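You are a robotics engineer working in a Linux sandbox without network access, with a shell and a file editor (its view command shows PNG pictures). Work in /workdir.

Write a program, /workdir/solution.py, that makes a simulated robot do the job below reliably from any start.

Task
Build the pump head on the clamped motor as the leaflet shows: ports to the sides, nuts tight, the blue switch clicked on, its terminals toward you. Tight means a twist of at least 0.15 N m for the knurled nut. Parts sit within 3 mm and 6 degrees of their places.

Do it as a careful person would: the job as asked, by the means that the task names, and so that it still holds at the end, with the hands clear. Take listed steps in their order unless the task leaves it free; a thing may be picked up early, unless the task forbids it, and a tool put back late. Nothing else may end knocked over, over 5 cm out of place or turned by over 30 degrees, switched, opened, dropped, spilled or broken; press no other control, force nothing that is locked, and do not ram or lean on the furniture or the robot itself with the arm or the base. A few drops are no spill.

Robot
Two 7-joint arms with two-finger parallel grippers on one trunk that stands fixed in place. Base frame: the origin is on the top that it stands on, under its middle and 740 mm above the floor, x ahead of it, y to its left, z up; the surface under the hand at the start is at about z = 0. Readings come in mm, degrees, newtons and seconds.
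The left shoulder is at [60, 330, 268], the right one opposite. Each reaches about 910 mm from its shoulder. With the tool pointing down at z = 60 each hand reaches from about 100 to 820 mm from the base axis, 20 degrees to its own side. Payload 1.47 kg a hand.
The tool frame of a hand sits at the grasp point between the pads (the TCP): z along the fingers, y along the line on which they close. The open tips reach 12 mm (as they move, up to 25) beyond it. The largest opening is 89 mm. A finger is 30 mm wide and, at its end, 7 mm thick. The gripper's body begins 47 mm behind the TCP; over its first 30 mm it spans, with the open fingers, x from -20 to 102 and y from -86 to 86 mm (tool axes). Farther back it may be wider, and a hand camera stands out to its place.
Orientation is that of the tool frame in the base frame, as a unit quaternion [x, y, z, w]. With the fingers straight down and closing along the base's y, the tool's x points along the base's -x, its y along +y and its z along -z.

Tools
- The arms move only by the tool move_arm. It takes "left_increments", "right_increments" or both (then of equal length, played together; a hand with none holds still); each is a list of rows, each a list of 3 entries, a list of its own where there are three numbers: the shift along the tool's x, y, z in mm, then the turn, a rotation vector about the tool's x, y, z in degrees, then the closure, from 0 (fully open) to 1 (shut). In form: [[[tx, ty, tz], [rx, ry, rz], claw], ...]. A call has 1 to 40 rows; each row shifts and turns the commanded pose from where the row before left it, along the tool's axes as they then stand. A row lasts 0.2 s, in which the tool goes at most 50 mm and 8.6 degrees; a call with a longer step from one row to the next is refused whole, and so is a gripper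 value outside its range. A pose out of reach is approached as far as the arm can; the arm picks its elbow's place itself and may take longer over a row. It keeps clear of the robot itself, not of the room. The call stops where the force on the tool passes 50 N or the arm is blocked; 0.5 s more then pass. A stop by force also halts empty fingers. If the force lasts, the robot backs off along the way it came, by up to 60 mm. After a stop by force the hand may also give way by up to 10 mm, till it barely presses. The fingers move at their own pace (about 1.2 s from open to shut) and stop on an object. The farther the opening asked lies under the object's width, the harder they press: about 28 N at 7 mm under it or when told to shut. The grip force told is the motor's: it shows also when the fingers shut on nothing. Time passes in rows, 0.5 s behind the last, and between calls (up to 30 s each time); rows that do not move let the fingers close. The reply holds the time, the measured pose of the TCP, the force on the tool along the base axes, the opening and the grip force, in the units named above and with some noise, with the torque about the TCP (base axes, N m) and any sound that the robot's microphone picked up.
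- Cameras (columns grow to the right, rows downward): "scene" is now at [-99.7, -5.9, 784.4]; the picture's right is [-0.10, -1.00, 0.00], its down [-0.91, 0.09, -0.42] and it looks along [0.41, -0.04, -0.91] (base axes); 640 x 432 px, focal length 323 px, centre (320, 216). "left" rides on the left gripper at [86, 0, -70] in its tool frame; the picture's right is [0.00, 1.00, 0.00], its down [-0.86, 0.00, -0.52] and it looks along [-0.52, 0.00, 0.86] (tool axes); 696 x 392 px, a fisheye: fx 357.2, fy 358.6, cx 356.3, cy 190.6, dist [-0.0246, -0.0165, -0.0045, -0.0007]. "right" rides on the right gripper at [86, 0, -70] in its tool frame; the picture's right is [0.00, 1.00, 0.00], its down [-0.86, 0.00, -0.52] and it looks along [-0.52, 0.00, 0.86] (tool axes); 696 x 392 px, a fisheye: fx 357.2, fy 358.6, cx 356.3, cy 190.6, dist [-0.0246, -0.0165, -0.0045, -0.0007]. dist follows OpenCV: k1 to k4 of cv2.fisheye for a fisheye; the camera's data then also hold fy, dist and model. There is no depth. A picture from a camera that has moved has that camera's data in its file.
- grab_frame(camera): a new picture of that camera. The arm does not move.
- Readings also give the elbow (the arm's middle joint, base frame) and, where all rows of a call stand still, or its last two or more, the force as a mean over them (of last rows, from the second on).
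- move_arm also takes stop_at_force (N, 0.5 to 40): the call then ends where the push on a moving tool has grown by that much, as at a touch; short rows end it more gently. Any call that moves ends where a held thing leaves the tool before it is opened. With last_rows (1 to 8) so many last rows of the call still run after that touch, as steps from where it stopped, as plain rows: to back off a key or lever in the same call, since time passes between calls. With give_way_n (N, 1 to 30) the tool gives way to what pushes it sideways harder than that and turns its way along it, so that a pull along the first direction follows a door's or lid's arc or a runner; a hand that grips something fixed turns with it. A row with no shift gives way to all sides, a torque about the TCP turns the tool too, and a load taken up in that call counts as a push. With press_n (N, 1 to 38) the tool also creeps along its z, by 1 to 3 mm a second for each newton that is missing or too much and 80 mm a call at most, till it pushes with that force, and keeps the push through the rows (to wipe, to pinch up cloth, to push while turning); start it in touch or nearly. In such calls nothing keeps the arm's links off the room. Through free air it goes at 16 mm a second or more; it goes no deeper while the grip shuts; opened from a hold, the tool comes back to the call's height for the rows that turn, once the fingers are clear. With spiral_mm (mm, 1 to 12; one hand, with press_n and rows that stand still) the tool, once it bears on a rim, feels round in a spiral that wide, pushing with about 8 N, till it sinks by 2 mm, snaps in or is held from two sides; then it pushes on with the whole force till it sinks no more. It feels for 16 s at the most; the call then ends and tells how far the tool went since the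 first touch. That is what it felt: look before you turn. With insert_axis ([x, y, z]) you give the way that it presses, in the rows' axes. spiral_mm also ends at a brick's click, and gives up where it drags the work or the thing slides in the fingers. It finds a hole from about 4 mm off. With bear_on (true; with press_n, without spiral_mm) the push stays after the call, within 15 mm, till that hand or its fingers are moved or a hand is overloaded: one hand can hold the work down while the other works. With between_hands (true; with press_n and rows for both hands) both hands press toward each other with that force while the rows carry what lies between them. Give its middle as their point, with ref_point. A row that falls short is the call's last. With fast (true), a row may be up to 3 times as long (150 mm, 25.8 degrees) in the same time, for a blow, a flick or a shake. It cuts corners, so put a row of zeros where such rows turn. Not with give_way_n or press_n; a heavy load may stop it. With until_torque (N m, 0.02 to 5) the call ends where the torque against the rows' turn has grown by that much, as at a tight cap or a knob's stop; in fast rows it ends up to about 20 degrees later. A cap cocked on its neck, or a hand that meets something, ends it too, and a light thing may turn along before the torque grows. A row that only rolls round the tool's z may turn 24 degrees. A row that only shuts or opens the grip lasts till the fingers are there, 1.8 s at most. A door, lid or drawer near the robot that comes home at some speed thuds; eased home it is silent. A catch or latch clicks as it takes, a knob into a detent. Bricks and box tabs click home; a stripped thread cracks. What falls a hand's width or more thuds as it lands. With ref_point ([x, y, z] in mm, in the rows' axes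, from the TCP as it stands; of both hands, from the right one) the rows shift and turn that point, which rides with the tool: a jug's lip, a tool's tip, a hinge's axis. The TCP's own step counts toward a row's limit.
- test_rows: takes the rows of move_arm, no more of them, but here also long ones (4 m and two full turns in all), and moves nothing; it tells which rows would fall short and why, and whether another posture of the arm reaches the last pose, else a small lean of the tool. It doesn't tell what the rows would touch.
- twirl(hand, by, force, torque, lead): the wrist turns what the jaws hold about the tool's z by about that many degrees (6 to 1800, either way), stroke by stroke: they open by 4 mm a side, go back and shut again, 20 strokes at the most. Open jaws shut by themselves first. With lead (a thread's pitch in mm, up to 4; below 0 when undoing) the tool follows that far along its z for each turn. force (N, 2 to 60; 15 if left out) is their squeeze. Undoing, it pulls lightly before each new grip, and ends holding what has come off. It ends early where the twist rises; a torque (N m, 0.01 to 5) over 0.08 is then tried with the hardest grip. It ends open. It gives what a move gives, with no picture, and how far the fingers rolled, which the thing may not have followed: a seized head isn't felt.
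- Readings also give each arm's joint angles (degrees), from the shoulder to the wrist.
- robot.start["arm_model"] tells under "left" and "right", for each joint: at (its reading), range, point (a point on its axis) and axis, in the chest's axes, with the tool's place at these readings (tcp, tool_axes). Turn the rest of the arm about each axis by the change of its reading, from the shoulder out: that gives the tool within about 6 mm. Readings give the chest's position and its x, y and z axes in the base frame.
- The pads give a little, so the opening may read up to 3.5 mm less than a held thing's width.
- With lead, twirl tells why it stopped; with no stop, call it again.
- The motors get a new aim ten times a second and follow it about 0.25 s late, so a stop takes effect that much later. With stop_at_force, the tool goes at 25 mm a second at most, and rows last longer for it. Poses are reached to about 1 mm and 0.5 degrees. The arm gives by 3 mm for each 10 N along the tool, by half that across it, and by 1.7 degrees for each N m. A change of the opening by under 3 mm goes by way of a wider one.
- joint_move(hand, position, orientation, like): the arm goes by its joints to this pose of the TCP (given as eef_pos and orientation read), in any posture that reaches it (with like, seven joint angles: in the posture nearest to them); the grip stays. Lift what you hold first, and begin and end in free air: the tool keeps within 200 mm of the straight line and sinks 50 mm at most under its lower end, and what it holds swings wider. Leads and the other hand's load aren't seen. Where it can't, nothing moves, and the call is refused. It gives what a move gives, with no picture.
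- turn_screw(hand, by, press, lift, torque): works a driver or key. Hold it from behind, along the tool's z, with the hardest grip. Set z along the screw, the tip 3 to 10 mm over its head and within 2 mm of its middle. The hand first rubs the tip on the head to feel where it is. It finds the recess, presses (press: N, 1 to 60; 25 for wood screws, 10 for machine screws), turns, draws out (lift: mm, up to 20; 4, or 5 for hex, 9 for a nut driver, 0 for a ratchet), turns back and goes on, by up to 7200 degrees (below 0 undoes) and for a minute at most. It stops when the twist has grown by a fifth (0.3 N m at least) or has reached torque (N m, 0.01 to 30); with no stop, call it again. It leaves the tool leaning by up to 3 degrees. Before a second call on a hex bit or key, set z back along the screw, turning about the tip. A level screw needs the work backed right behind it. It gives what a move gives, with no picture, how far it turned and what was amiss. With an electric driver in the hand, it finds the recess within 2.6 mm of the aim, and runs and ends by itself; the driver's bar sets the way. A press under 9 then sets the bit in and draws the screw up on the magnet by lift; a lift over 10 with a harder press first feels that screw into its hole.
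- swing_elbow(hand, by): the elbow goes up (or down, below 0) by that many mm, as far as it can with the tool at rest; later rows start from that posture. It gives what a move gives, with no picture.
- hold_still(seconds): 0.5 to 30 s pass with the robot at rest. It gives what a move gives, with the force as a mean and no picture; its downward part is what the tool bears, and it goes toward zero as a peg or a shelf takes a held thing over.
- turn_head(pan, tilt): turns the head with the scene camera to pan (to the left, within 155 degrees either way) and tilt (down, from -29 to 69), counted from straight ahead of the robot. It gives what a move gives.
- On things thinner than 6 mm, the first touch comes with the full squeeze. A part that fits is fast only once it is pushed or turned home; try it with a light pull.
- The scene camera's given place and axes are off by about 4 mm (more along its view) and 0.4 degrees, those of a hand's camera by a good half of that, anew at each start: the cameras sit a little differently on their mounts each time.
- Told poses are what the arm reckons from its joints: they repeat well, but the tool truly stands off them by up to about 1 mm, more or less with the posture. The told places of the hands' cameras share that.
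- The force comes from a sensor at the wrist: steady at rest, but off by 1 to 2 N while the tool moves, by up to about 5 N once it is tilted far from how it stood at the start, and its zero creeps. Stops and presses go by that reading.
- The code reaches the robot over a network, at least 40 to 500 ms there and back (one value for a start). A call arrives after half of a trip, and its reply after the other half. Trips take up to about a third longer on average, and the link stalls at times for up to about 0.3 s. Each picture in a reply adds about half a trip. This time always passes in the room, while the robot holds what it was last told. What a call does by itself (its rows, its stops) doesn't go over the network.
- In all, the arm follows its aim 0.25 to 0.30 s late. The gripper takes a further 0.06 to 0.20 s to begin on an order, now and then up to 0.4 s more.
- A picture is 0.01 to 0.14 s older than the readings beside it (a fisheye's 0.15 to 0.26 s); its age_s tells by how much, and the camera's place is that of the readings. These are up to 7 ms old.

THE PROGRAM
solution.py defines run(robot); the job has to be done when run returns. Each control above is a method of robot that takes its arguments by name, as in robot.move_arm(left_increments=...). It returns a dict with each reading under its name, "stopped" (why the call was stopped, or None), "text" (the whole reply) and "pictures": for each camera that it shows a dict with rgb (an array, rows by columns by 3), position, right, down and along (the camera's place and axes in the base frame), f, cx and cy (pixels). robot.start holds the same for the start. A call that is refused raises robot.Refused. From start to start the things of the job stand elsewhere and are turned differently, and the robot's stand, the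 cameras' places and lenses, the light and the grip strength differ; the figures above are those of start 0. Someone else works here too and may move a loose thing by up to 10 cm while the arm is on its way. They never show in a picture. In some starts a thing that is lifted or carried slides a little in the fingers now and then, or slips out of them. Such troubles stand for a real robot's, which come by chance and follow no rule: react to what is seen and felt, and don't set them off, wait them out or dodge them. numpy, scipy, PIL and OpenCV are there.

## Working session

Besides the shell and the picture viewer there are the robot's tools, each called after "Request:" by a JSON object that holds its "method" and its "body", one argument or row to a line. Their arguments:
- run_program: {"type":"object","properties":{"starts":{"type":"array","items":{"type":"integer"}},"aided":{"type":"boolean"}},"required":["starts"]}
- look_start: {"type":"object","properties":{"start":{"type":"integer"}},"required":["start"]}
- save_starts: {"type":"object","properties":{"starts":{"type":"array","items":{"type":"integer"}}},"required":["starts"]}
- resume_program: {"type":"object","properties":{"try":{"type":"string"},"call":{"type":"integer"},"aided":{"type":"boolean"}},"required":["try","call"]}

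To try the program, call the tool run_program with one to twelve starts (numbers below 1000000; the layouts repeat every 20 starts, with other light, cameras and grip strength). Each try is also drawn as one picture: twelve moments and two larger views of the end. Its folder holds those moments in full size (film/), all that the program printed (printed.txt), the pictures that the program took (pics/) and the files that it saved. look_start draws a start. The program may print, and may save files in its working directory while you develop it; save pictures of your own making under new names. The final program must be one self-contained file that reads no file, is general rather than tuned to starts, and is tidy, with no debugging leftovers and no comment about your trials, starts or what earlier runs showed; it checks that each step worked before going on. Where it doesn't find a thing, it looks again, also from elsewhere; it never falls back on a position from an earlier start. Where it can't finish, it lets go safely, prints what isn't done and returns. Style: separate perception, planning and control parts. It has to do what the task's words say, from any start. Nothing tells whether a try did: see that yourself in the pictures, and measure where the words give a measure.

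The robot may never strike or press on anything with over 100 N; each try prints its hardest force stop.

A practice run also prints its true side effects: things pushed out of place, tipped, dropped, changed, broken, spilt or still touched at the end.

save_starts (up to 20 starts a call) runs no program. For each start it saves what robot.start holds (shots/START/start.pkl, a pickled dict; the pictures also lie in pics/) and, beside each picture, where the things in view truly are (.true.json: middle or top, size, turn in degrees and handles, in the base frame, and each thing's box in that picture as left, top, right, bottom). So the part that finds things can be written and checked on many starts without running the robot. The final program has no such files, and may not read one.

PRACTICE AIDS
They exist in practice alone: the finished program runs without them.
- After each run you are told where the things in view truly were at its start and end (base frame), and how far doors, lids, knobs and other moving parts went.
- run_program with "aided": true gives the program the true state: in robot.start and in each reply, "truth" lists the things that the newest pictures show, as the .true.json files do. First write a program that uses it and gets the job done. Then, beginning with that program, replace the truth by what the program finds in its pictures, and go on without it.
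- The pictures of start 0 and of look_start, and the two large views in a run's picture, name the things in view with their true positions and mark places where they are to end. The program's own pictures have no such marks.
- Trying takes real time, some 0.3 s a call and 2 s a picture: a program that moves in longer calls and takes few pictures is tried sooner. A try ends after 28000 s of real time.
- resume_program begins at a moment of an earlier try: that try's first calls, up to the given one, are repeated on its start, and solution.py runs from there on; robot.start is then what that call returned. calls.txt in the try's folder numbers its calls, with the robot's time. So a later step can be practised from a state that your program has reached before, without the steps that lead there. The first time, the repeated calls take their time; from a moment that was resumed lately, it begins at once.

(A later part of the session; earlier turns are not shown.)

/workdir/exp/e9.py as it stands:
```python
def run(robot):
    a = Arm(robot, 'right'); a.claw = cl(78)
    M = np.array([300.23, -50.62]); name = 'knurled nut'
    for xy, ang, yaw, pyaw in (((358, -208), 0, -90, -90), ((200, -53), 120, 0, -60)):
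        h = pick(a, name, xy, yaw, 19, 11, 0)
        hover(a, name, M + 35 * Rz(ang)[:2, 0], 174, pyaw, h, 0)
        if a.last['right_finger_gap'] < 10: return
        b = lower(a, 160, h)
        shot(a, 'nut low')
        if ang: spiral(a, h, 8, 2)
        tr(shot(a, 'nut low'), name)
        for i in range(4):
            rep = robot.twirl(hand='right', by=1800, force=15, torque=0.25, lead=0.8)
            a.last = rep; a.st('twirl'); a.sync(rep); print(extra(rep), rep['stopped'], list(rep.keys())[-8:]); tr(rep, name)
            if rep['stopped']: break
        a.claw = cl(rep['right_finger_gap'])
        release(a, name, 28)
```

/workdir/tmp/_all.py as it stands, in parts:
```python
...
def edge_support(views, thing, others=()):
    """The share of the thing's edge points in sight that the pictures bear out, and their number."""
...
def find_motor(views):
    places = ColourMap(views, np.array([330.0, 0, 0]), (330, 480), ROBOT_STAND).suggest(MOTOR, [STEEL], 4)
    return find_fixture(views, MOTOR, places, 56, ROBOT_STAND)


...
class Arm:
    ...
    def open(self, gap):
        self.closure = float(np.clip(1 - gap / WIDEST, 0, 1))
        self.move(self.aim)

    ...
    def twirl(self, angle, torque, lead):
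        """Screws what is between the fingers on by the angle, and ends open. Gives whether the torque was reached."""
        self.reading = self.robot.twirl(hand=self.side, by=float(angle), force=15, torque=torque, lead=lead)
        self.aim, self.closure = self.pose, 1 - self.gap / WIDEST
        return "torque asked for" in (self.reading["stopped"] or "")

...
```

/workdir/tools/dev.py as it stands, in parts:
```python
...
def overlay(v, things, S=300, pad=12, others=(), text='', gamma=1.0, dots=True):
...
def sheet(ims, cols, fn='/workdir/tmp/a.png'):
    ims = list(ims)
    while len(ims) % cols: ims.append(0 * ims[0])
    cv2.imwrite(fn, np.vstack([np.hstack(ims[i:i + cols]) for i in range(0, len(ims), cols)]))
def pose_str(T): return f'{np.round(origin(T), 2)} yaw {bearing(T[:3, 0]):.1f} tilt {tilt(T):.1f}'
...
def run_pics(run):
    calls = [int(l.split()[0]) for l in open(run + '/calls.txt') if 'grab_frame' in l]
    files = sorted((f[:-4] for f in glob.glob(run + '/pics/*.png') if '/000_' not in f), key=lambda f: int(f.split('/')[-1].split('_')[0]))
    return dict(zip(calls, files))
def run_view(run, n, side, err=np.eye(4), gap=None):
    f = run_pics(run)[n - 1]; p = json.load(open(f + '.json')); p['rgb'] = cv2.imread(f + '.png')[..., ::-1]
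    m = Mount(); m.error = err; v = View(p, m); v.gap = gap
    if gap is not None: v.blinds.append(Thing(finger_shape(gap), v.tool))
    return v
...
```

Request:
{"method": "run_program", "body": {
  "starts": [0,1,2,3,4,5,6,7,8,9],
  "aided": true
}}

```text
start 0: the program ran to its end; ended at 3511 s after 890 calls; force stops 0; side effects: none; picture: runs/018_start0/film.png
truly, at the start (base frame, mm): cam bearing middle [101.0, -18.0, 6.0], turned 143.0 degrees; drive housing middle [204.0, 135.0, 12.0], turned -158.0 degrees; pump diaphragm middle [173.0, 268.0, 6.0], turned -128.0 degrees; valve plate middle [310.0, 276.0, 6.0], turned 47.0 degrees; check valve middle [302.0, -425.0, 9.0], turned 67.0 degrees; check valve middle [225.0, -105.0, 9.0], turned 86.0 degrees; check valve middle [317.0, -191.0, 9.0], turned -58.0 degrees; head cover middle [200.0, -203.0, 12.0], turned -49.0 degrees; knurled nut middle [397.0, -333.0, 11.0], turned -174.0 degrees; knurled nut middle [237.0, -356.0, 11.0], turned -78.0 degrees; knurled nut middle [428.0, -249.0, 11.0], turned -178.0 degrees; pressure switch middle [332.0, 74.0, 13.0], turned 25.0 degrees; leaflet middle [512.0, 3.0, 133.0], turned -98.0 degrees
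truly, at the end (base frame, mm): drive housing middle [196.0, -7.0, 116.0], turned 150.0 degrees; pump diaphragm middle [208.0, 0.0, 125.0], turned -90.0 degrees; valve plate middle [196.0, 7.0, 137.0], turned 30.0 degrees; head cover middle [208.0, 0.0, 155.0], turned -89.0 degrees; knurled nut middle [182.0, 30.0, 171.0], turned -152.0 degrees; knurled nut middle [183.0, -30.0, 171.0], turned 21.0 degrees; knurled nut middle [235.0, 0.0, 171.0], turned -144.0 degrees; pressure switch middle [195.0, 0.0, 174.0], turned -90.0 degrees; diaphragms carton middle [590.0, 480.0, 40.0], turned -87.0 degrees; check valves carton middle [600.0, -500.0, 30.0], turned -94.0 degrees
The pump head is built.

start 1: the program ran to its end; ended at 3700 s after 1083 calls; force stops 0; side effects: none; picture: runs/018_start1/film.png
truly, at the start (base frame, mm): cam bearing middle [197.0, 170.0, 6.0], turned -38.0 degrees; drive housing middle [217.0, 290.0, 12.0], turned -9.0 degrees; pump diaphragm middle [406.0, 257.0, 6.0], turned 77.0 degrees; valve plate middle [268.0, 401.0, 6.0], turned 125.0 degrees; check valve middle [440.0, 80.0, 9.0], turned 68.0 degrees; check valve middle [121.0, -82.0, 9.0], turned -45.0 degrees; check valve middle [445.0, 6.0, 9.0], turned 16.0 degrees; head cover middle [167.0, 52.0, 12.0], turned -103.0 degrees; knurled nut middle [316.0, -179.0, 11.0], turned -24.0 degrees; knurled nut middle [75.0, -207.0, 11.0], turned -94.0 degrees; knurled nut middle [271.0, -66.0, 11.0], turned 89.0 degrees; pressure switch middle [243.0, -208.0, 13.0], turned 12.0 degrees; leaflet middle [583.0, 147.0, 133.0], turned -92.0 degrees
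truly, at the end (base frame, mm): drive housing middle [296.0, 157.0, 116.0], turned 30.0 degrees; pump diaphragm middle [296.0, 156.0, 125.0], turned 30.0 degrees; valve plate middle [295.0, 157.0, 137.0], turned 30.0 degrees; head cover middle [307.0, 150.0, 155.0], turned -90.0 degrees; knurled nut middle [335.0, 150.0, 171.0], turned -35.0 degrees; knurled nut middle [283.0, 120.0, 171.0], turned -159.0 degrees; knurled nut middle [282.0, 180.0, 171.0], turned 49.0 degrees; pressure switch middle [295.0, 150.0, 174.0], turned -90.0 degrees; leaflet middle [583.0, 147.0, 133.0], turned -92.0 degrees
The pump head is built.

start 2: the program did not end by itself; ended at 11945 s after 2500 calls; force stops 0; side effects: none; picture: runs/018_start2/film.png
truly, at the start (base frame, mm): cam bearing middle [203.0, 125.0, 6.0], turned -92.0 degrees; drive housing middle [279.0, 321.0, 12.0], turned -76.0 degrees; pump diaphragm middle [155.0, 470.0, 6.0], turned -121.0 degrees; valve plate middle [388.0, 314.0, 6.0], turned -5.0 degrees; check valve middle [402.0, -258.0, 9.0], turned 73.0 degrees; check valve middle [420.0, 119.0, 9.0], turned -144.0 degrees; check valve middle [401.0, -150.0, 9.0], turned -1.0 degrees; head cover middle [200.0, -9.0, 12.0], turned 102.0 degrees; knurled nut middle [149.0, -141.0, 11.0], turned 139.0 degrees; knurled nut middle [323.0, -173.0, 11.0], turned -39.0 degrees; knurled nut middle [414.0, -198.0, 11.0], turned 49.0 degrees; pressure switch middle [353.0, 47.0, 13.0], turned -67.0 degrees; leaflet middle [600.0, 114.0, 133.0], turned -104.0 degrees
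truly, at the end (base frame, mm): drive housing middle [308.0, 150.0, 116.0], turned -90.0 degrees; pump diaphragm middle [308.0, 150.0, 125.0], turned -90.0 degrees; valve plate middle [296.0, 157.0, 137.0], turned 30.0 degrees; head cover middle [308.0, 151.0, 155.0], turned -90.0 degrees; knurled nut middle [282.0, 180.0, 171.0], turned 116.0 degrees; knurled nut middle [335.0, 150.0, 171.0], turned -61.0 degrees; knurled nut middle [282.0, 120.0, 171.0], turned -8.0 degrees; pressure switch middle [353.0, 47.0, 13.0], turned -67.0 degrees; leaflet middle [600.0, 114.0, 133.0], turned -104.0 degrees

start 3: the program ran to its end; ended at 3969 s after 952 calls; force stops 0; side effects: none; picture: runs/018_start3/film.png
truly, at the start (base frame, mm): cam bearing middle [185.0, 308.0, 6.0], turned -179.0 degrees; drive housing middle [274.0, 82.0, 12.0], turned -99.0 degrees; pump diaphragm middle [408.0, 46.0, 6.0], turned -135.0 degrees; valve plate middle [368.0, 230.0, 6.0], turned -165.0 degrees; check valve middle [418.0, -141.0, 9.0], turned -48.0 degrees; check valve middle [491.0, -254.0, 9.0], turned 170.0 degrees; check valve middle [538.0, -364.0, 9.0], turned -135.0 degrees; head cover middle [228.0, -215.0, 12.0], turned -41.0 degrees; knurled nut middle [190.0, -382.0, 11.0], turned -61.0 degrees; knurled nut middle [200.0, -53.0, 11.0], turned 131.0 degrees; knurled nut middle [358.0, -208.0, 11.0], turned 15.0 degrees; pressure switch middle [389.0, -534.0, 13.0], turned 9.0 degrees; leaflet middle [595.0, 51.0, 133.0], turned -87.0 degrees
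truly, at the end (base frame, mm): drive housing middle [308.0, -50.0, 116.0], turned -90.0 degrees; pump diaphragm middle [308.0, -50.0, 125.0], turned -90.0 degrees; valve plate middle [296.0, -57.0, 137.0], turned 150.0 degrees; head cover middle [308.0, -50.0, 155.0], turned -90.0 degrees; knurled nut middle [283.0, -80.0, 171.0], turned 14.0 degrees; knurled nut middle [335.0, -50.0, 171.0], turned 86.0 degrees; knurled nut middle [283.0, -20.0, 171.0], turned 7.0 degrees; pressure switch middle [296.0, -50.0, 174.0], turned -88.0 degrees
The pump head is built.

start 4: the program did not end by itself; ended at 559 s after 349 calls; force stops 0; side effects: none; picture: runs/018_start4/film.png
truly, at the start (base frame, mm): cam bearing middle [401.0, 66.0, 6.0], turned -123.0 degrees; drive housing middle [299.0, 303.0, 12.0], turned 141.0 degrees; pump diaphragm middle [49.0, 213.0, 6.0], turned 121.0 degrees; valve plate middle [302.0, 523.0, 6.0], turned -125.0 degrees; check valve middle [412.0, 11.0, 9.0], turned -38.0 degrees; check valve middle [370.0, -243.0, 9.0], turned -17.0 degrees; check valve middle [402.0, -185.0, 9.0], turned 104.0 degrees; head cover middle [294.0, -151.0, 12.0], turned -35.0 degrees; knurled nut middle [32.0, -130.0, 11.0], turned -179.0 degrees; knurled nut middle [53.0, -87.0, 11.0], turned -143.0 degrees; knurled nut middle [277.0, 54.0, 11.0], turned 72.0 degrees; pressure switch middle [125.0, -123.0, 13.0], turned -107.0 degrees; leaflet middle [563.0, 161.0, 133.0], turned -84.0 degrees
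truly, at the end (base frame, mm): drive housing middle [246.0, 143.0, 116.0], turned 150.0 degrees; pump diaphragm middle [247.0, 143.0, 125.0], turned 150.0 degrees; valve plate middle [247.0, 144.0, 137.0], turned 150.0 degrees; check valve middle [236.0, 150.0, 144.0], turned -37.0 degrees; head cover middle [258.0, 149.0, 155.0], turned -90.0 degrees; knurled nut middle [32.0, -130.0, 11.0], turned -179.0 degrees; knurled nut middle [53.0, -87.0, 11.0], turned -143.0 degrees; knurled nut middle [277.0, 54.0, 11.0], turned 72.0 degrees; pressure switch middle [125.0, -123.0, 13.0], turned -107.0 degrees; leaflet middle [563.0, 161.0, 133.0], turned -84.0 degrees

start 5: the program ran to its end; ended at 1930 s after 696 calls; force stops 0; side effects: none; picture: runs/018_start5/film.png
truly, at the start (base frame, mm): cam bearing middle [319.0, -155.0, 6.0], turned 66.0 degrees; drive housing middle [211.0, 63.0, 12.0], turned -48.0 degrees; pump diaphragm middle [367.0, 222.0, 6.0], turned 142.0 degrees; valve plate middle [509.0, 217.0, 6.0], turned 136.0 degrees; check valve middle [303.0, 78.0, 9.0], turned -85.0 degrees; check valve middle [184.0, -312.0, 9.0], turned -82.0 degrees; check valve middle [287.0, -202.0, 9.0], turned 28.0 degrees; head cover middle [398.0, -453.0, 12.0], turned -80.0 degrees; knurled nut middle [113.0, -95.0, 11.0], turned -157.0 degrees; knurled nut middle [197.0, -184.0, 11.0], turned 110.0 degrees; knurled nut middle [470.0, -282.0, 11.0], turned -58.0 degrees; pressure switch middle [265.0, -508.0, 13.0], turned -57.0 degrees; leaflet middle [623.0, -102.0, 133.0], turned -94.0 degrees
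truly, at the end (base frame, mm): drive housing middle [307.0, -50.0, 116.0], turned -90.0 degrees; pump diaphragm middle [296.0, -56.0, 125.0], turned 149.0 degrees; valve plate middle [296.0, -56.0, 137.0], turned 150.0 degrees; head cover middle [308.0, -50.0, 155.0], turned -91.0 degrees; knurled nut middle [283.0, -20.0, 171.0], turned 160.0 degrees; knurled nut middle [335.0, -50.0, 171.0], turned 100.0 degrees; knurled nut middle [283.0, -80.0, 171.0], turned -43.0 degrees; pressure switch middle [295.0, -50.0, 174.0], turned -89.0 degrees
The pump head is built.

start 6: the program ran to its end; ended at 2193 s after 674 calls; force stops 0; side effects: none; picture: runs/018_start6/film.png
truly, at the start (base frame, mm): cam bearing middle [165.0, 11.0, 6.0], turned 177.0 degrees; drive housing middle [232.0, 321.0, 12.0], turned 45.0 degrees; pump diaphragm middle [394.0, 187.0, 6.0], turned 129.0 degrees; valve plate middle [409.0, 362.0, 6.0], turned -66.0 degrees; check valve middle [242.0, -105.0, 9.0], turned -137.0 degrees; check valve middle [299.0, 166.0, 9.0], turned 84.0 degrees; check valve middle [315.0, -53.0, 9.0], turned 6.0 degrees; head cover middle [501.0, -156.0, 12.0], turned -6.0 degrees; knurled nut middle [254.0, -228.0, 11.0], turned -6.0 degrees; knurled nut middle [366.0, -73.0, 11.0], turned -87.0 degrees; knurled nut middle [281.0, -144.0, 11.0], turned -54.0 degrees; pressure switch middle [108.0, -122.0, 13.0], turned 156.0 degrees; leaflet middle [591.0, 130.0, 133.0], turned -93.0 degrees
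truly, at the end (base frame, mm): drive housing middle [308.0, 50.0, 116.0], turned -90.0 degrees; pump diaphragm middle [296.0, 43.0, 125.0], turned 150.0 degrees; valve plate middle [308.0, 50.0, 137.0], turned -90.0 degrees; head cover middle [308.0, 50.0, 155.0], turned -91.0 degrees; knurled nut middle [282.0, 20.0, 171.0], turned -7.0 degrees; knurled nut middle [335.0, 50.0, 171.0], turned -107.0 degrees; knurled nut middle [282.0, 80.0, 171.0], turned -83.0 degrees; pressure switch middle [295.0, 51.0, 174.0], turned -90.0 degrees
The pump head is built.

start 7: the program did not end by itself; ended at 1014 s after 437 calls; force stops 0; side effects: none; picture: runs/018_start7/film.png
truly, at the start (base frame, mm): cam bearing middle [407.0, 68.0, 6.0], turned -111.0 degrees; drive housing middle [170.0, 174.0, 12.0], turned 40.0 degrees; pump diaphragm middle [152.0, 61.0, 6.0], turned 158.0 degrees; valve plate middle [349.0, 187.0, 6.0], turned -63.0 degrees; check valve middle [256.0, -153.0, 9.0], turned -28.0 degrees; check valve middle [337.0, -243.0, 9.0], turned 0.0 degrees; check valve middle [376.0, -386.0, 9.0], turned 165.0 degrees; head cover middle [261.0, -246.0, 12.0], turned -113.0 degrees; knurled nut middle [374.0, -149.0, 11.0], turned 9.0 degrees; knurled nut middle [430.0, -389.0, 11.0], turned 28.0 degrees; knurled nut middle [160.0, -151.0, 11.0], turned -45.0 degrees; pressure switch middle [210.0, -522.0, 13.0], turned 88.0 degrees; leaflet middle [592.0, 71.0, 133.0], turned -104.0 degrees
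truly, at the end (base frame, mm): drive housing middle [296.0, -43.0, 116.0], turned 30.0 degrees; pump diaphragm middle [296.0, -56.0, 125.0], turned 150.0 degrees; valve plate middle [308.0, -49.0, 137.0], turned -90.0 degrees; head cover middle [308.0, -49.0, 155.0], turned -90.0 degrees; knurled nut middle [335.0, -50.0, 171.0], turned 53.0 degrees; knurled nut middle [430.0, -389.0, 11.0], turned 28.0 degrees; knurled nut middle [283.0, -20.0, 171.0], turned -58.0 degrees; pressure switch middle [210.0, -522.0, 13.0], turned 88.0 degrees; leaflet middle [592.0, 71.0, 133.0], turned -104.0 degrees

start 8: the program did not end by itself; ended at 507 s after 310 calls; force stops 0; side effects: none; picture: runs/018_start8/film.png
truly, at the start (base frame, mm): cam bearing middle [300.0, 28.0, 6.0], turned 70.0 degrees; drive housing middle [254.0, 301.0, 12.0], turned -67.0 degrees; pump diaphragm middle [247.0, 429.0, 6.0], turned -31.0 degrees; valve plate middle [67.0, 153.0, 6.0], turned -112.0 degrees; check valve middle [91.0, -123.0, 9.0], turned -2.0 degrees; check valve middle [348.0, 102.0, 9.0], turned -32.0 degrees; check valve middle [281.0, -134.0, 9.0], turned 42.0 degrees; head cover middle [118.0, 13.0, 12.0], turned 66.0 degrees; knurled nut middle [197.0, -38.0, 11.0], turned 163.0 degrees; knurled nut middle [216.0, -198.0, 11.0], turned 84.0 degrees; knurled nut middle [328.0, -97.0, 11.0], turned 154.0 degrees; pressure switch middle [422.0, -153.0, 13.0], turned 66.0 degrees; leaflet middle [561.0, 217.0, 133.0], turned -89.0 degrees
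truly, at the end (base frame, mm): drive housing middle [258.0, 150.0, 116.0], turned -90.0 degrees; pump diaphragm middle [258.0, 150.0, 125.0], turned -90.0 degrees; valve plate middle [257.0, 151.0, 137.0], turned -90.0 degrees; head cover middle [258.0, 150.0, 155.0], turned -90.0 degrees; knurled nut middle [197.0, -38.0, 11.0], turned 163.0 degrees; knurled nut middle [216.0, -198.0, 11.0], turned 84.0 degrees; knurled nut middle [328.0, -97.0, 11.0], turned 154.0 degrees; pressure switch middle [422.0, -153.0, 13.0], turned 66.0 degrees; leaflet middle [561.0, 217.0, 133.0], turned -89.0 degrees; check valves carton middle [650.0, -350.0, 30.0], turned -94.0 degrees

start 9: the program ran to its end; ended at 1353 s after 640 calls; force stops 0; side effects: none; picture: runs/018_start9/film.png
truly, at the start (base frame, mm): cam bearing middle [462.0, 162.0, 6.0], turned -123.0 degrees; drive housing middle [445.0, 5.0, 12.0], turned -53.0 degrees; pump diaphragm middle [205.0, 129.0, 6.0], turned -178.0 degrees; valve plate middle [265.0, 309.0, 6.0], turned -40.0 degrees; check valve middle [38.0, -227.0, 9.0], turned -77.0 degrees; check valve middle [407.0, -308.0, 9.0], turned 56.0 degrees; check valve middle [189.0, -434.0, 9.0], turned 179.0 degrees; head cover middle [98.0, -141.0, 12.0], turned 25.0 degrees; knurled nut middle [364.0, -282.0, 11.0], turned -35.0 degrees; knurled nut middle [386.0, -174.0, 11.0], turned -32.0 degrees; knurled nut middle [208.0, -293.0, 11.0], turned -40.0 degrees; pressure switch middle [311.0, -199.0, 13.0], turned -105.0 degrees; leaflet middle [611.0, 28.0, 133.0], turned -89.0 degrees
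truly, at the end (base frame, mm): drive housing middle [307.0, -50.0, 116.0], turned -90.0 degrees; pump diaphragm middle [296.0, -56.0, 125.0], turned 150.0 degrees; valve plate middle [307.0, -49.0, 137.0], turned -90.0 degrees; check valve middle [38.0, -227.0, 9.0], turned -77.0 degrees; check valve middle [284.0, -49.0, 144.0], turned 101.0 degrees; check valve middle [307.0, -62.0, 144.0], turned -57.0 degrees; head cover middle [98.0, -141.0, 12.0], turned 25.0 degrees; knurled nut middle [364.0, -282.0, 11.0], turned -35.0 degrees; knurled nut middle [386.0, -174.0, 11.0], turned -32.0 degrees; knurled nut middle [208.0, -293.0, 11.0], turned -40.0 degrees; pressure switch middle [311.0, -199.0, 13.0], turned -105.0 degrees
Stopped, as a check valve can't be found. Not fitted: check valve, head cover, knurled nut, knurled nut, knurled nut, pressure switch.
```

```bash
cd /workdir; for s in 4 7 8; do echo == $s; tail -4 runs/018_start$s/log.txt | cut -c1-200; tail -3 runs/018_start$s/printed.txt | cut -c1-300; ls runs/018_start$s | tr '\n' ' '; done; for s in 0 1 2 3 5 6 9; do echo == $s $(grep BUILT runs/018_start$s/log.txt | awk '{printf "%s ",int($2)}') $(tail -1 runs/018_start$s/log.txt | cut -c1-60); done; free -m
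```

```text
== 4
 349  558.8  stack d [ 0.4 -0.  -0.8] r [0. 0. 0.] e 0.61
 349  558.8  on_seat head cover d [ 0.2 -0.4  0.6] r [-0.2 -0.8  0.3] e 0.47 c 0.90 | TRUE [-0.4 -0.8  0. ] yaw 0.0 tilt 0 z 143.0
 349  558.8  found head cover [251.  149.4 143.6] yaw 0.1 tilt 0.8 | TRUE [-0.6 -0.4 -0.7] yaw 0.0 tilt 0 z 143.0
 349  558.8 BUILT head cover
calls.txt film film.png log.txt pics printed.txt solution.py == 7
 437 1013.8  stack d [0.2 0.6 0.3] r [0.  0.  0.1] e 0.55
 437 1013.8  on_seat knurled nut d [-0.   0.1 -0.9] r [-0.3  0.7 -0. ] e 0.48 c 0.86 | TRUE [ 0.3 -0.6 -0.5] yaw 32.0 tilt 0 z 161.0
 437 1013.8  found knurled nut [282.6 -19.3 160.1] yaw 120.0 tilt 0.7 | TRUE [ 0.3 -0.7  0.4] yaw 32.0 tilt 0 z 161.0
 437 1013.8 BUILT knurled nut
calls.txt film film.png log.txt pics printed.txt solution.py == 8
 310  506.5  stack d [-0.5  0.2  0.2] r [0.  0.  0.4] e 0.63
 310  506.5  on_seat head cover d [ 0.5 -0.2  1.3] r [-0.5  0.6 -0.4] e 0.46 c 0.80 | TRUE [0.3 0.1 0. ] yaw 0.0 tilt 0 z 143.0
 310  506.5  found head cover [250.3 149.6 144.3] yaw -0.8 tilt 0.8 | TRUE [-0.2  0.4 -1.2] yaw 0.0 tilt 0 z 143.0
 310  506.5 BUILT head cover
calls.txt film film.png log.txt pics printed.txt solution.py == 0 277 328 407 464 516 555 599 655 1366 2370 3398 3498 890 3510.3 END real 8031 cpu 156 2
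== 1 409 506 544 584 621 658 696 741 1332 2544 3633 3689 1083 3700.1 END real 7647 cpu 606 2
== 2 289 343 487 681 758 797 834 897 3267 7510 2499 11933.2 . move_arm 27 l [280.5, 117.2, 199.5] F [
== 3 298 355 470 537 587 629 673 731 1256 2804 3849 3958 952 3969.2 END real 8798 cpu 155 2
== 5 271 321 364 404 442 734 802 867 1434 1656 1868 1921 696 1930.0 END real 3931 cpu 139 2
== 6 276 348 378 411 455 492 529 569 1164 1890 2129 2181 674 2192.7 END real 5130 cpu 129 2
== 9 211 254 294 329 379 464 640 1353.0 END real 2512 cpu 530 2
               total        used        free      shared  buff/cache   available
Mem:            3987         290        3769          13         102        3696
Swap:              0           0           0
```

```bash
cd /workdir && for s in 6 5 0 2; do echo == $s; grep -E "twirl|MISHAP|BUILT knur|lower" runs/018_start$s/log.txt | sed -n '/twirl/,$p' | head -75 | awk '{ if ($0 ~ /twirl/) { match($0,/rolled: [0-9.]+/); r=substr($0,RSTART+8,RLENGTH-10); match($0,/strokes: [0-9]+/); st=substr($0,RSTART+9,RLENGTH-9); ex=substr($0,RSTART+RLENGTH); printf "%s/%s(%d)%s ", r, st, $2-last-6, substr(ex,1,70); last=$2 } else {printf "\n[%s %s %s %s] ", $3,$4,$5,$6; last=$2} }'; echo; done; grep -n "twirl" exp/e9.py | cut -c1-200; grep -o -h "grasp_force[^,]*" runs/018_start2/printed.txt | head -2
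```

```text
== 6
221/2(618) 220/2(9) 220/2(9) 220/2(9) 220/2(9) 220/2(8) 220/2(9) 220/2(9) 220/2(9) 220/2(8) 220/2(12) 220/2(12) 220/3(17) 220/3(18) 220/3(19) 220/2(12) 220/3(18) 220/2(11) 220/3(17) 220/2(10) 
[MISHAP it doesn't get] 
[lower True left -4.2] 156/2(3) 220/3(17) 220/3(18) 220/3(17) 48/2(14) stopped: the twist at the wrist rose to the torque asked for 
[BUILT knurled nut ] 
[lower True left 2.1] 212/2(2) 220/2(9) 220/2(9) 220/2(9) 220/2(9) 220/2(9) 220/2(9) 220/2(9) 220/2(9) 220/3(18) 220/3(19) 220/3(18) 220/2(11) 220/3(19) 220/2(11) 220/2(10) 220/2(10) 220/2(10) 220/2(11) 220/2(10) 
[MISHAP it doesn't get] 
[lower True left -5.0] 96/2(2) 220/3(19) 220/3(17) 220/3(19) 220/3(18) 220/2(11) 220/3(19) 220/3(19) 220/3(18) 220/3(19) 48/2(14) stopped: the twist at the wrist rose to the torque asked for 
[BUILT knurled nut ] 
[lower True left 2.8] 216/2(2) 220/2(8) 220/2(9) 220/2(9) 220/2(9) 220/2(9) 220/2(8) 220/2(9) 220/2(9) 220/2(9) 220/2(11) 
== 5
224/2(929) 220/2(9) 220/2(9) 220/2(9) 220/2(9) 220/2(9) 220/2(9) 220/2(9) 220/2(9) 220/4(27) 220/3(17) 220/2(11) 220/3(20) 220/2(10) 220/3(20) 220/2(10) 220/2(11) 220/3(21) 220/2(10) 220/3(19) 
[MISHAP it doesn't get] 
[lower True left -2.2] 230/3(13) 39/2(14) stopped: the twist at the wrist rose to the torque asked for 
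[BUILT knurled nut ] 
[lower True left 3.8] 220/2(3) 220/2(9) 220/2(9) 220/2(9) 220/2(9) 220/2(9) 220/2(9) 220/2(9) 220/2(9) 175/4(28) stopped: the twist at the wrist rose to the torque asked for 
[BUILT knurled nut ] 
[lower True left 2.9] 210/2(2) 220/2(9) 220/2(9) 220/2(9) 220/2(10) 220/2(9) 220/2(9) 220/2(9) 220/2(9) 176/3(17) stopped: the twist at the wrist rose to the torque asked for 
[BUILT knurled nut ] 
[lower True left -1.5] 
== 0
228/2(718) 220/2(10) 220/2(9) 220/2(10) 220/2(10) 220/2(10) 220/2(10) 220/2(10) 220/2(10) 220/2(10) 220/3(19) 220/3(20) 220/2(13) 220/2(12) 220/2(11) 220/2(11) 220/2(10) 220/2(11) 220/2(11) 220/2(11) 
[MISHAP it doesn't get] 
[lower True left -3.4] 230/3(11) 220/2(10) 220/2(10) 220/2(11) 220/2(11) 220/2(10) 220/2(12) 220/2(10) 220/2(12) 220/2(11) 220/2(11) 126/3(20) stopped: the twist at the wrist rose to the torque asked for 
[BUILT knurled nut ] 
[lower True left 2.8] 220/2(3) 220/2(9) 220/2(9) 220/2(9) 220/2(10) 220/2(9) 220/2(9) 220/2(9) 220/2(10) 220/2(10) 220/2(10) 220/2(11) 220/2(11) 220/2(10) 220/2(11) 220/2(13) 220/3(18) 220/2(13) 220/3(17) 220/3(19) 
[MISHAP it doesn't get] 
[lower True left -3.5] 158/3(11) 220/3(19) 220/3(21) 220/2(12) 220/3(21) 220/2(13) 220/2(13) 220/2(11) 220/2(12) 220/2(13) 220/2(12) 220/3(18) 220/2(12) 220/2(11) 220/2(12) 220/2(11) 220/2(11) 
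== 2
212/2(953) 220/2(9) 220/2(9) 220/2(9) 220/2(9) 220/2(9) 220/2(9) 220/2(9) 220/2(9) 220/3(18) 220/2(12) 220/2(11) 220/3(18) 220/2(10) 220/2(11) 220/2(12) 220/2(11) 220/2(12) 220/2(11) 220/2(11) 
[MISHAP it doesn't get] 
[lower True left 2.5] 147/2(3) 220/2(10) 220/2(11) 220/2(10) 220/2(11) 220/2(9) 220/2(9) 220/2(10) 220/2(10) 220/2(11) 220/2(11) 220/2(11) 220/2(12) 220/2(10) 220/2(11) 220/2(10) 220/2(10) 220/2(10) 220/2(10) 220/2(10) 
[MISHAP it doesn't get] 
[lower True left -2.5] 139/2(4) 220/2(9) 220/2(10) 220/2(9) 220/2(9) 220/2(11) 220/2(10) 220/2(10) 220/2(10) 220/2(9) 220/2(9) 220/2(9) 220/2(10) 220/2(10) 220/2(10) 220/2(10) 220/2(10) 220/2(10) 220/2(10) 220/2(10) 
[MISHAP it doesn't get] 
[lower True left -0.3] 138/2(2) 220/2(10) 220/2(10) 220/2(10) 220/2(10) 220/2(10) 220/2(10) 220/2(11) 220/2(10) 
13:            rep = robot.twirl(hand='right', by=1800, force=15, torque=0.25, lead=0.8)
14:            a.last = rep; a.st('twirl'); a.sync(rep); print(extra(rep), rep['stopped'], list(rep.keys())[-8:]); tr(rep, name)
```

```bash
cd /workdir
for s in 0 1 2 3 4 5 6 7 8 9; do echo "== $s: $(grep MISHAP runs/018_start$s/log.txt | grep -v "get tight" | sed 's/stopped in row//; s/; the comm.*//; s/the held thing left the tool/SLIP/' | awk '{$3=""; printf "%s |", $0}' | cut -c1-600)"; done; grep -m1 -B3 twirl runs/018_start0/log.txt | cut -c1-150;  grep twirl runs/018_start0/log.txt | sed -n 10p | cut -c1-60; for s in 0 1 2 3 4 5 6 7 8 9; do grep -E "lower|BUILT" runs/018_start$s/log.txt | head -20 | awk '{ if ($3=="lower") printf "%s:%s ", substr($4,1,1), $6; else printf "%s | ", substr($4,1,5)}'; echo; done
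```

```text
== 0: 
== 1: 114 222.9  it has slid in the fingers |136 269.2  the fingers missed it |169 343.2  it has slid in the fingers |705 2553.2  it can't be reached |715 2583.9  it can't be reached |727 2619.9  it can't be reached |739 2653.2  it can't be reached |754 2699.2  it can't be reached |770 2749.4  it can't be reached |783 2789.6  it can't be reached |797 2845.0  it can't be reached |809 2886.2  it can't be reached |851 2998.7  it can't be reached |873 3052.8  it can't be reached |921 3155.9  it can't be reached |933 3192.6  it can't be reached |945 3228.9  it can't be reached |960 3273.1  it can't be re
== 2: 280 426.6  it has slid in the fingers |357 549.7  it doesn't go in |403 626.5  it doesn't go in |452 704.5  it has slid in the fingers |
== 3: 180 380.7  the fingers missed it |909 3879.5  10 (right hand): SLIP |
== 4: 132 222.7  the fingers missed it |217 353.3  12 (left hand): SLIP |
== 5: 119 208.5  the fingers missed it |265 472.0  11 (right hand): SLIP |340 616.6  10 (right hand): SLIP |
== 6: 115 185.9  7 (left hand): SLIP |
== 7: 248 411.6  9 (right hand): SLIP |
== 8: 
== 9: 278 464.4  it can't be reached |290 499.5  it can't be reached |300 525.6  it can't be reached |310 549.9  it can't be reached |321 584.3  it can't be reached |335 625.8  it can't be reached |351 675.6  it can't be reached |358 704.4  it can't be reached |380 767.9  it can't be reached |408 817.7  it can't be reached |470 915.9  it can't be reached |480 943.7  it can't be reached |490 971.0  it can't be reached |501 1006.0  it can't be reached |513 1048.0  it can't be reached |529 1102.0  it can't be reached |536 1132.2  it can't be reached |558 1203.1  it can't be reached |586 1257.5  it can'
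 362  697.8       . move_arm 6 5 r [236.5, -0.2, 203.6] F [0.7, 0.6, 0.7] gap 19.1 q [  47  -18   14  139    5   58 -123]  stopped in row 6 (right han
 363  715.3       . move_arm 10 8 2 r [236.2, -0.4, 202.0] F [5.0, -1.7, 5.1] gap 19.1 q [  48  -18   13  139    5   58 -123]  the right tool went sin
 363  715.3  lower True left 3.7
 364  724.6       . twirl 228.47217120239895 15 0.25 0.8 r [231.1, 0.8, 198.6] F [0.8, 0.6, 0.3] gap 29.6 q [ 14 -25  45 139  21  60  94]  fingers rol
 382  868.5       . twirl 220.0 15 0.25 0.8 r [234.7, 0.4, 1
T:1.3 cam | T:-1.0 drive | T:4.6 diaph | T:0.5 valve | T:-1.6 check | T:-1.4 check | T:-0.5 check | T:0.5 head | T:3.7 T:-3.4 knurl | T:2.8 
T:0.8 cam | T:-4.2 drive | T:4.6 diaph | T:-0.6 valve | T:-1.1 check | T:0.2 check | T:0.2 check | T:1.0 head | T:3.1 T:-3.2 knurl | T:4.5 
T:0.1 T:2.4 T:-3.6 T:-3.0 T:2.3 cam | F:2.9 T:2.5 drive | F:9.4 F:10.0 T:8.2 diaph | F:4.2 F:5.0 F:4.8 F:5.4 F:5.6 F:5.7 T:1.5 
T:-1.4 cam | T:-3.3 drive | T:3.3 diaph | T:-0.4 valve | T:-0.8 check | T:-1.4 check | T:-0.1 check | T:0.4 head | T:1.1 T:-4.5 knurl | T:2.4 
T:1.5 cam | T:-0.2 drive | T:3.9 diaph | T:0.5 valve | T:-1.8 check | T:-1.4 check | T:-0.4 check | T:0.5 head | 
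T:1.7 cam | T:0.4 drive | T:3.1 diaph | T:0.4 valve | T:-0.5 check | T:-1.9 check | T:-1.6 check | T:-2.2 head | T:3.6 T:-2.2 knurl | T:3.8 
T:0.9 T:-1.7 cam | T:-2.6 drive | T:5.8 diaph | T:1.7 valve | T:-1.3 check | T:-1.2 check | T:-0.5 check | T:-0.1 head | T:1.7 T:-4.2 knurl | 
T:2.0 cam | T:-0.1 drive | T:2.7 diaph | T:0.4 valve | T:-1.1 check | T:0.2 check | T:-0.3 check | T:1.4 head | T:2.6 knurl | T:3.8 knurl | 
T:1.9 cam | T:0.5 drive | T:5.6 diaph | T:-0.6 valve | T:-1.3 check | T:-1.0 check | T:-0.5 check | T:1.0 head | 
T:2.1 cam | T:0.9 drive | T:4.9 diaph | T:1.7 valve | T:-1.1 check | T:-0.6 check | 
```

```bash
cd /workdir && cat > tools/lg.sh <<'E'
#!/bin/sh
# lg.sh run from to [all]
awk -v a=$2 -v b=$3 '$1>=a && $1<=b' /workdir/runs/$1*/log.txt | { if [ "$4" = all ]; then cat; else grep -v -E "      \. | settle "; fi; } | sed -E 's/  +/ /g; s/\[ /[/g; s/ \]/]/g; s/([0-9])\.([] ])/\1\2/g; s/the force on the tool changed by as much as was asked/TOUCH/; s/stopped in row/row/; s/ \((left|right) hand\)//; s/move_arm/mv/; s/ q \[[^]]*\]//' | cut -c1-${W:-175}
E
chmod +x tools/lg.sh; tools/lg.sh 018_start2 60 175 | head -42; tools/lg.sh 018_start2 325 345 all
```

```text
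 65 89.4 CALIB 6 [301 151.3 0] yaw -0.1 tilt 0.0 [0.3 3.4 -5.7] [7.9 3.8 -0.8] e 0.34
 95 128.7 CALIB 7 [301.5 148.9 0] yaw -0.2 tilt 0.0 [0.8 0.6 -0.5] [-1.7 2.8 -1.1] e 0.60
 95 128.7 found diaphragm [150.2 476.9 0] yaw 88.3 tilt 0.0 
 95 128.7 found drive housing [273.6 319.7 0] yaw 13.5 tilt 0.0 
 95 128.7 found valve plate [389.5 307.1 0] yaw 84.7 tilt 0.0 
 95 128.7 found check valve [402.3 -150.8 0] yaw -0.2 tilt 0.0 
 95 128.7 found check valve [404.1 -258.6 0] yaw 1.7 tilt 0.0 
 95 128.7 found head cover [208.1 -7.2 0] yaw -168.4 tilt 0.0 
 95 128.7 found knurled nut [323.1 -173.3 0] yaw 0.1 tilt 0.0 
 95 128.7 found pressure switch [359.2 48 0] yaw 22.7 tilt 0.0 
 95 128.7 found check valve [421 118.8 0] yaw 0.3 tilt 0.0 
 95 128.7 found knurled nut [414.1 -197.7 0] yaw -0.4 tilt 0.0 
 95 128.7 found knurled nut [148.7 -141.5 0] yaw -0.4 tilt 0.0 
 95 128.7 found cam bearing [204.1 124 0] yaw -27.7 tilt 0.0 
 99 170.7 PLAN cam bearing [204.1 124 6] tilt 0 left mount w 30 [251 -57 28 -91 -0 -0] > [304 -39 134 -81 -0 -0]
 104 180.8 identify cam bearing [204.1 124 0] -> [205.9 125.9 0] yaw 4.6 tilt 0.0 e 0.74 c 0.66 0.82 | TRUE [-2.9 -0.9 0] yaw -2.0 tilt 0 z 0.0
 106 180.8 PLAN cam bearing [205.9 125.9 6] tilt 0 left mount w 30 [255 -56 28 -59 -0 -0] > [304 -39 134 -81 -0 -0]
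 109 184.9 identify cam bearing [205.9 125.9 0] -> [205.2 127.1 0] yaw -3.4 tilt 0.0 e 0.69 c 0.75 0.91 | TRUE [-2.2 -2.1 0] yaw -2.0 tilt 0 z 0.0
 115 193.3 follow cam bearing d [0.9 -0.9 2.3] r [-0.3 0.5 2.7] e 0.87 c 0.53 0.66 n 379 yaw -0.7 | TRUE [-2.1 -1.2 -2.3] yaw -1.0 tilt 0 z 0.0
 119 202.3 follow cam bearing d [-0.1 -0.2 0.2] r [-0.2 0.1 -1.9] e 0.78 c 0.63 0.62 n 333 yaw 0.5 | TRUE [-1.3 -1.2 -2.9] yaw 2.0 tilt 0 z 123.0
 119 202.3 stack d [-0.6 1.4 0.7] r [0 0 0.3] e 0.46
 123 208.3 lower True left 0.1
 127 212.3 stack d [-0.6 1.3 0.6] r [0 0 0.3] e 0.56
 127 212.3 on_seat cam bearing d [0.4 -0.2 2.4] r [-0.2 0.1 -0] e 0.49 c 0.63 | TRUE [-1.5 1.5 0] yaw 3.0 tilt 0 z 106.0
 127 212.3 found cam bearing [301.8 146.4 108.4] yaw -0.2 tilt 0.2 | TRUE [-1.8 1.6 -2.4] yaw 3.0 tilt 0 z 106.0
 129 212.3 PLAN cam bearing [301.8 146.4 114.4] tilt 0 left mount w 30 [305 -39 136 98 -0 0] > [304 -39 134 99 -0 -0]
 134 222.3 stack d [-1 0.7 0.3] r [0 0 0.9] e 0.28
 134 222.3 on_seat cam bearing d [-0.3 -0.4 3.3] r [-1.7 0.2 0] e 0.36 c 0.67 | TRUE [-1.5 1.5 0] yaw 3.0 tilt 0 z 106.0
 139 229.1 follow cam bearing d [-2.2 1.2 -0.5] r [1.2 -0.3 -0.6] e 0.68 c 0.84 0.56 n 379 yaw -0.8 | TRUE [1 0.7 -2.8] yaw 3.0 tilt 0 z 106.0
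 140 230.6 lower True left 2.4
 144 234.6 stack d [-1 0.7 0.2] r [0 0 0.8] e 0.27
 144 234.6 on_seat cam bearing d [-0.4 -0.4 2.8] r [-0.9 0.3 0.1] e 0.34 c 0.67 | TRUE [-1.5 1.5 0] yaw 2.0 tilt 0 z 106.0
 144 234.6 found cam bearing [301.1 146 108.8] yaw -0.0 tilt 0.9 | TRUE [-1.1 1.9 -2.8] yaw 2.0 tilt 0 z 106.0
 146 234.6 PLAN cam bearing [301.1 146.1 114.8] tilt 1 left mount w 30 [304 -39 137 99 -0 1] > [304 -39 134 99 -0 -0]
 151 239.5 stack d [-0.9 0.8 0.5] r [0 0 0.8] e 0.26
 151 239.5 on_seat cam bearing d [-0.6 -1 -2] r [-2 -1.3 -0] e 0.43 c 0.69 | TRUE [-1.5 1.5 0] yaw 2.0 tilt 0 z 106.0
 157 247.8 follow cam bearing d [-5.4 -3.1 -1] r [-0.8 1 -8.9] e 0.61 c 0.83 0.61 n 308 yaw -9.1 | TRUE [4.5 5.6 3] yaw 2.0 tilt 0 z 106.0
 158 248.9 lower True left -3.6
 162 252.7 stack d [-1.1 0.8 -0.1] r [0 0 0.8] e 0.28
 162 252.7 on_seat cam bearing d [-0.2 -0.5 3.2] r [-2 0.1 0.1] e 0.33 c 0.67 | TRUE [-1.5 1.5 0] yaw 2.0 tilt 0 z 106.0
 162 252.7 found cam bearing [301.2 145.9 109.2] yaw -0.1 tilt 2.0 | TRUE [-1.3 1.9 -3.2] yaw 2.0 tilt 0 z 106.0
 164 252.7 PLAN cam bearing [301.3 146.1 115.2] tilt 2 left mount w 30 [304 -39 137 99 -1 2] > [304 -39 134 99 -0 -0]
 325 492.9 identify valve plate [389.3 308.4 0] -> [385.6 305.8 0] yaw 84.7 tilt 0.0 e 0.65 c 0.79 0.78 | TRUE [1.7 0.5 0] yaw 85.0 tilt 0 z 0.0
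 326 495.4 . mv 4 l [392.2, 301.0, 57.4] F [-0.3, -0.1, -0.2] gap 84.0 
 327 496.4 . mv 2 l [391.6, 301.1, 56.3] F [-0.4, 0.0, 0.0] gap 84.0 
 327 496.4 settle [-0.4 -0.2 -0.5] [-0 0.3 0.1]
 328 499.4 . mv 12 6 l [391.7, 301.5, 22.1] F [-0.3, -0.1, -0.1] gap 84.0 
 329 501.4 . mv 1 l [392.0, 301.4, 22.4] F [-0.4, -0.3, 0.2] gap 69.6 
 330 502.3 . mv 1 l [392.0, 301.4, 22.4] F [-0.3, -0.3, 0.0] gap 69.6 
 331 502.3 follow valve plate d [-0.7 0.6 2.2] r [0.5 -0.6 0.4] e 0.75 c 0.67 0.65 n 289 yaw 85.1 | TRUE [1.4 0.9 -2.3] yaw 85.0 tilt 0 z 0.0
 332 506.5 . mv 15 l [297.6, 142.3, 211.6] F [-0.3, 0.1, -0.6] gap 69.6 
 333 508.3 . mv 6 5 l [297.8, 141.8, 196.4] F [-0.4, 0.0, -0.4] gap 69.6 
 334 509.1 . mv 1 l [297.9, 141.8, 196.7] F [-0.3, -0.2, -0.7] gap 69.6 
 335 509.1 follow valve plate d [0 -0.1 0.1] r [-0.1 -0.1 0.1] e 0.65 c 0.68 0.55 n 289 yaw 0.3 | TRUE [1 -1.9 -1.8] yaw 0.0 tilt 0 z 175.0
 335 509.1 stack d [-1 1.5 -2.2] r [0 0 0] e 0.35
 336 510.7 . mv 2 l [297.0, 142.5, 191.7] F [-0.8, -0.3, 0.2] gap 69.6 
 337 511.7 . mv 2 l [296.3, 141.7, 191.9] F [0.1, 0.0, 2.2] gap 69.6 
 337 511.7 settle [-0.2 -0.9 0.9] [-0.1 0 0.1]
 338 512.8 . mv 16 5 l [296.2, 141.7, 191.9] F [-0.8, -0.4, 0.7] gap 69.6 row 3: TOUCH
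 339 519.4 . mv 10 12 3 l [294.3, 144.5, 152.7] F [0.1, -0.5, 0.2] gap 69.6 the left tool went since the first touch: [-2.3, 3.1, -38.9] row 10: it sank and bears again, or is
 340 520.5 . mv 3 5 l [294.3, 144.5, 152.7] F [-0.7, 0.1, 0.3] gap 69.6 row 3: TOUCH
 340 520.5 lower False left 4.2
 341 522.7 . mv 8 l [294.5, 144.7, 192.1] F [-0.7, 0.0, -0.8] gap 69.6 
 342 523.5 . mv 1 l [294.6, 144.5, 192.3] F [-0.5, 0.0, -0.4] gap 69.6 
 343 523.5 follow valve plate d [-0 0 0.2] r [-0.3 -0.2 -0.2] e 0.66 c 0.66 0.54 n 288 yaw -0.3 | TRUE [0.6 -2.3 -2.6] yaw 0.0 tilt 0 z 170.0
 343 523.5 stack d [-1.4 1.3 -3] r [0 0 0.1] e 0.36
 344 525.1 . mv 2 l [295.8, 143.0, 190.8] F [-4.0, 3.2, 3.4] gap 69.6 
 345 526.1 . mv 2 l [295.8, 142.7, 190.9] F [-4.3, 6.9, 6.7] gap 69.6 
 345 526.1 settle [-0.4 0.3 0.9] [0.3 -0 -0.1]
```

```bash
cd /workdir && grep -h CALIB runs/018_start*/log.txt | cut -c18-120 | sed -E 's/  +/ /g'; cat > tmp/v.py <<'E'
exec(open('/workdir/tools/dev.py').read())
R='/workdir/runs/018_start2'; P=run_pics(R); ns=list(P)[:26]
V=[run_view(R,n+1,None,gap=None if 'scene' in P[n] else 88) for n in ns]
print([P[n][-5:] for n in ns])
m=find_motor(V[:13]); print(pose_str(m.pose), edge_support(V[:12],m))
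L=V[13:19]
sheet([overlay(v,m,S=300,text=str(i)) for i,v in enumerate(L)],3)
E
OMP_NUM_THREADS=1 python3 tmp/v.py
```

```text
 7 [200.3 -0. 0. ] yaw 0.4 tilt 0.0 [ 2.8 -1.1 -2.7] [ 0. 1.9 -3.8] e 0.59
 7 [200.7 -0.7 0. ] yaw -0.1 tilt 0.0 [ 1.4 1.9 -8.4] [-0.3 -0.3 -0.6] e 0.60
 6 [300. 149.4 0. ] yaw -0.2 tilt 0.0 [-0.4 1.3 -3.3] [-1.4 1.5 -1.4] e 0.61
 7 [298.2 150.2 0. ] yaw -0.0 tilt 0.0 [ 1.7 0.8 -1. ] [-0.8 1.3 -0.6] e 0.59
 6 [301. 151.3 0. ] yaw -0.1 tilt 0.0 [ 0.3 3.4 -5.7] [ 7.9 3.8 -0.8] e 0.34
 7 [301.5 148.9 0. ] yaw -0.2 tilt 0.0 [ 0.8 0.6 -0.5] [-1.7 2.8 -1.1] e 0.60
 7 [300.3 -49.8 0. ] yaw 0.3 tilt 0.0 [-0.7 0.6 -1.5] [ 2.3 -0.7 -2. ] e 0.60
 7 [300.3 -50.9 0. ] yaw 0.1 tilt 0.0 [-0.6 1.9 -2. ] [ 0.7 3.8 -0.4] e 0.62
 6 [250. 150.1 0. ] yaw 0.1 tilt 0.0 [-0.8 -1.2 -3.9] [ 1. 0.5 -0.5] e 0.55
 6 [250.6 149.8 0. ] yaw -0.2 tilt 0.0 [ 0.6 0.9 -3.3] [ 1.1 -1.2 1.5] e 0.59
 7 [300.1 -49.9 0. ] yaw -0.0 tilt 0.0 [ 0.5 1.8 -0.3] [ 3.7 2.4 -4.1] e 0.62
 7 [299.4 -50.6 0. ] yaw 0.0 tilt 0.0 [ 0.5 2.8 -4.8] [ 2. -0.6 -1.4] e 0.59
 7 [299.9 50.4 0. ] yaw -0.0 tilt 0.0 [2.2 1.5 0. ] [-0.9 0.4 -0.3] e 0.59
 7 [300.5 49.2 0. ] yaw -0.0 tilt 0.0 [-1.1 -0.9 -1.6] [-0.6 -0.2 1.9] e 0.57
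 7 [300.2 -49.5 0. ] yaw 0.1 tilt 0.0 [-0.9 2.6 -1.1] [-1.3 4.9 0.7] e 0.60
 7 [300.2 -49.8 0. ] yaw -0.0 tilt 0.0 [-1.4 0.9 -1.1] [ 1.5 2. -1.5] e 0.59
 6 [249.8 150.3 0. ] yaw -0.0 tilt 0.0 [ 0.3 1.7 -4.3] [ 1.9 -0.3 -2.3] e 0.59
 6 [250. 150. 0.] yaw -0.4 tilt 0.0 [ 1.3 1.5 -2.5] [-3.8 -2.4 4.1] e 0.56
 7 [300.1 -50.6 0. ] yaw -0.3 tilt 0.0 [ 0.5 0.9 -3.1] [0.1 1. 3.4] e 0.58
 7 [299. -49.2 0. ] yaw 0.0 tilt 0.0 [0.5 0.1 0.2] [ 1.1 2.3 -1.4] e 0.60
['_left', '_left', '_left', '_left', '_left', '_left', 'right', 'right', 'right', 'right', 'right', 'right', 'scene', '_left', '_left', '_left', '_left', '_left', '_left', 'right', 'right', 'right', 'right', 'right', 'right', 'right']
[302.75 153.25   0.  ] yaw 0.0 tilt 0.0 (np.float64(0.34955966675271993), 4686)
```

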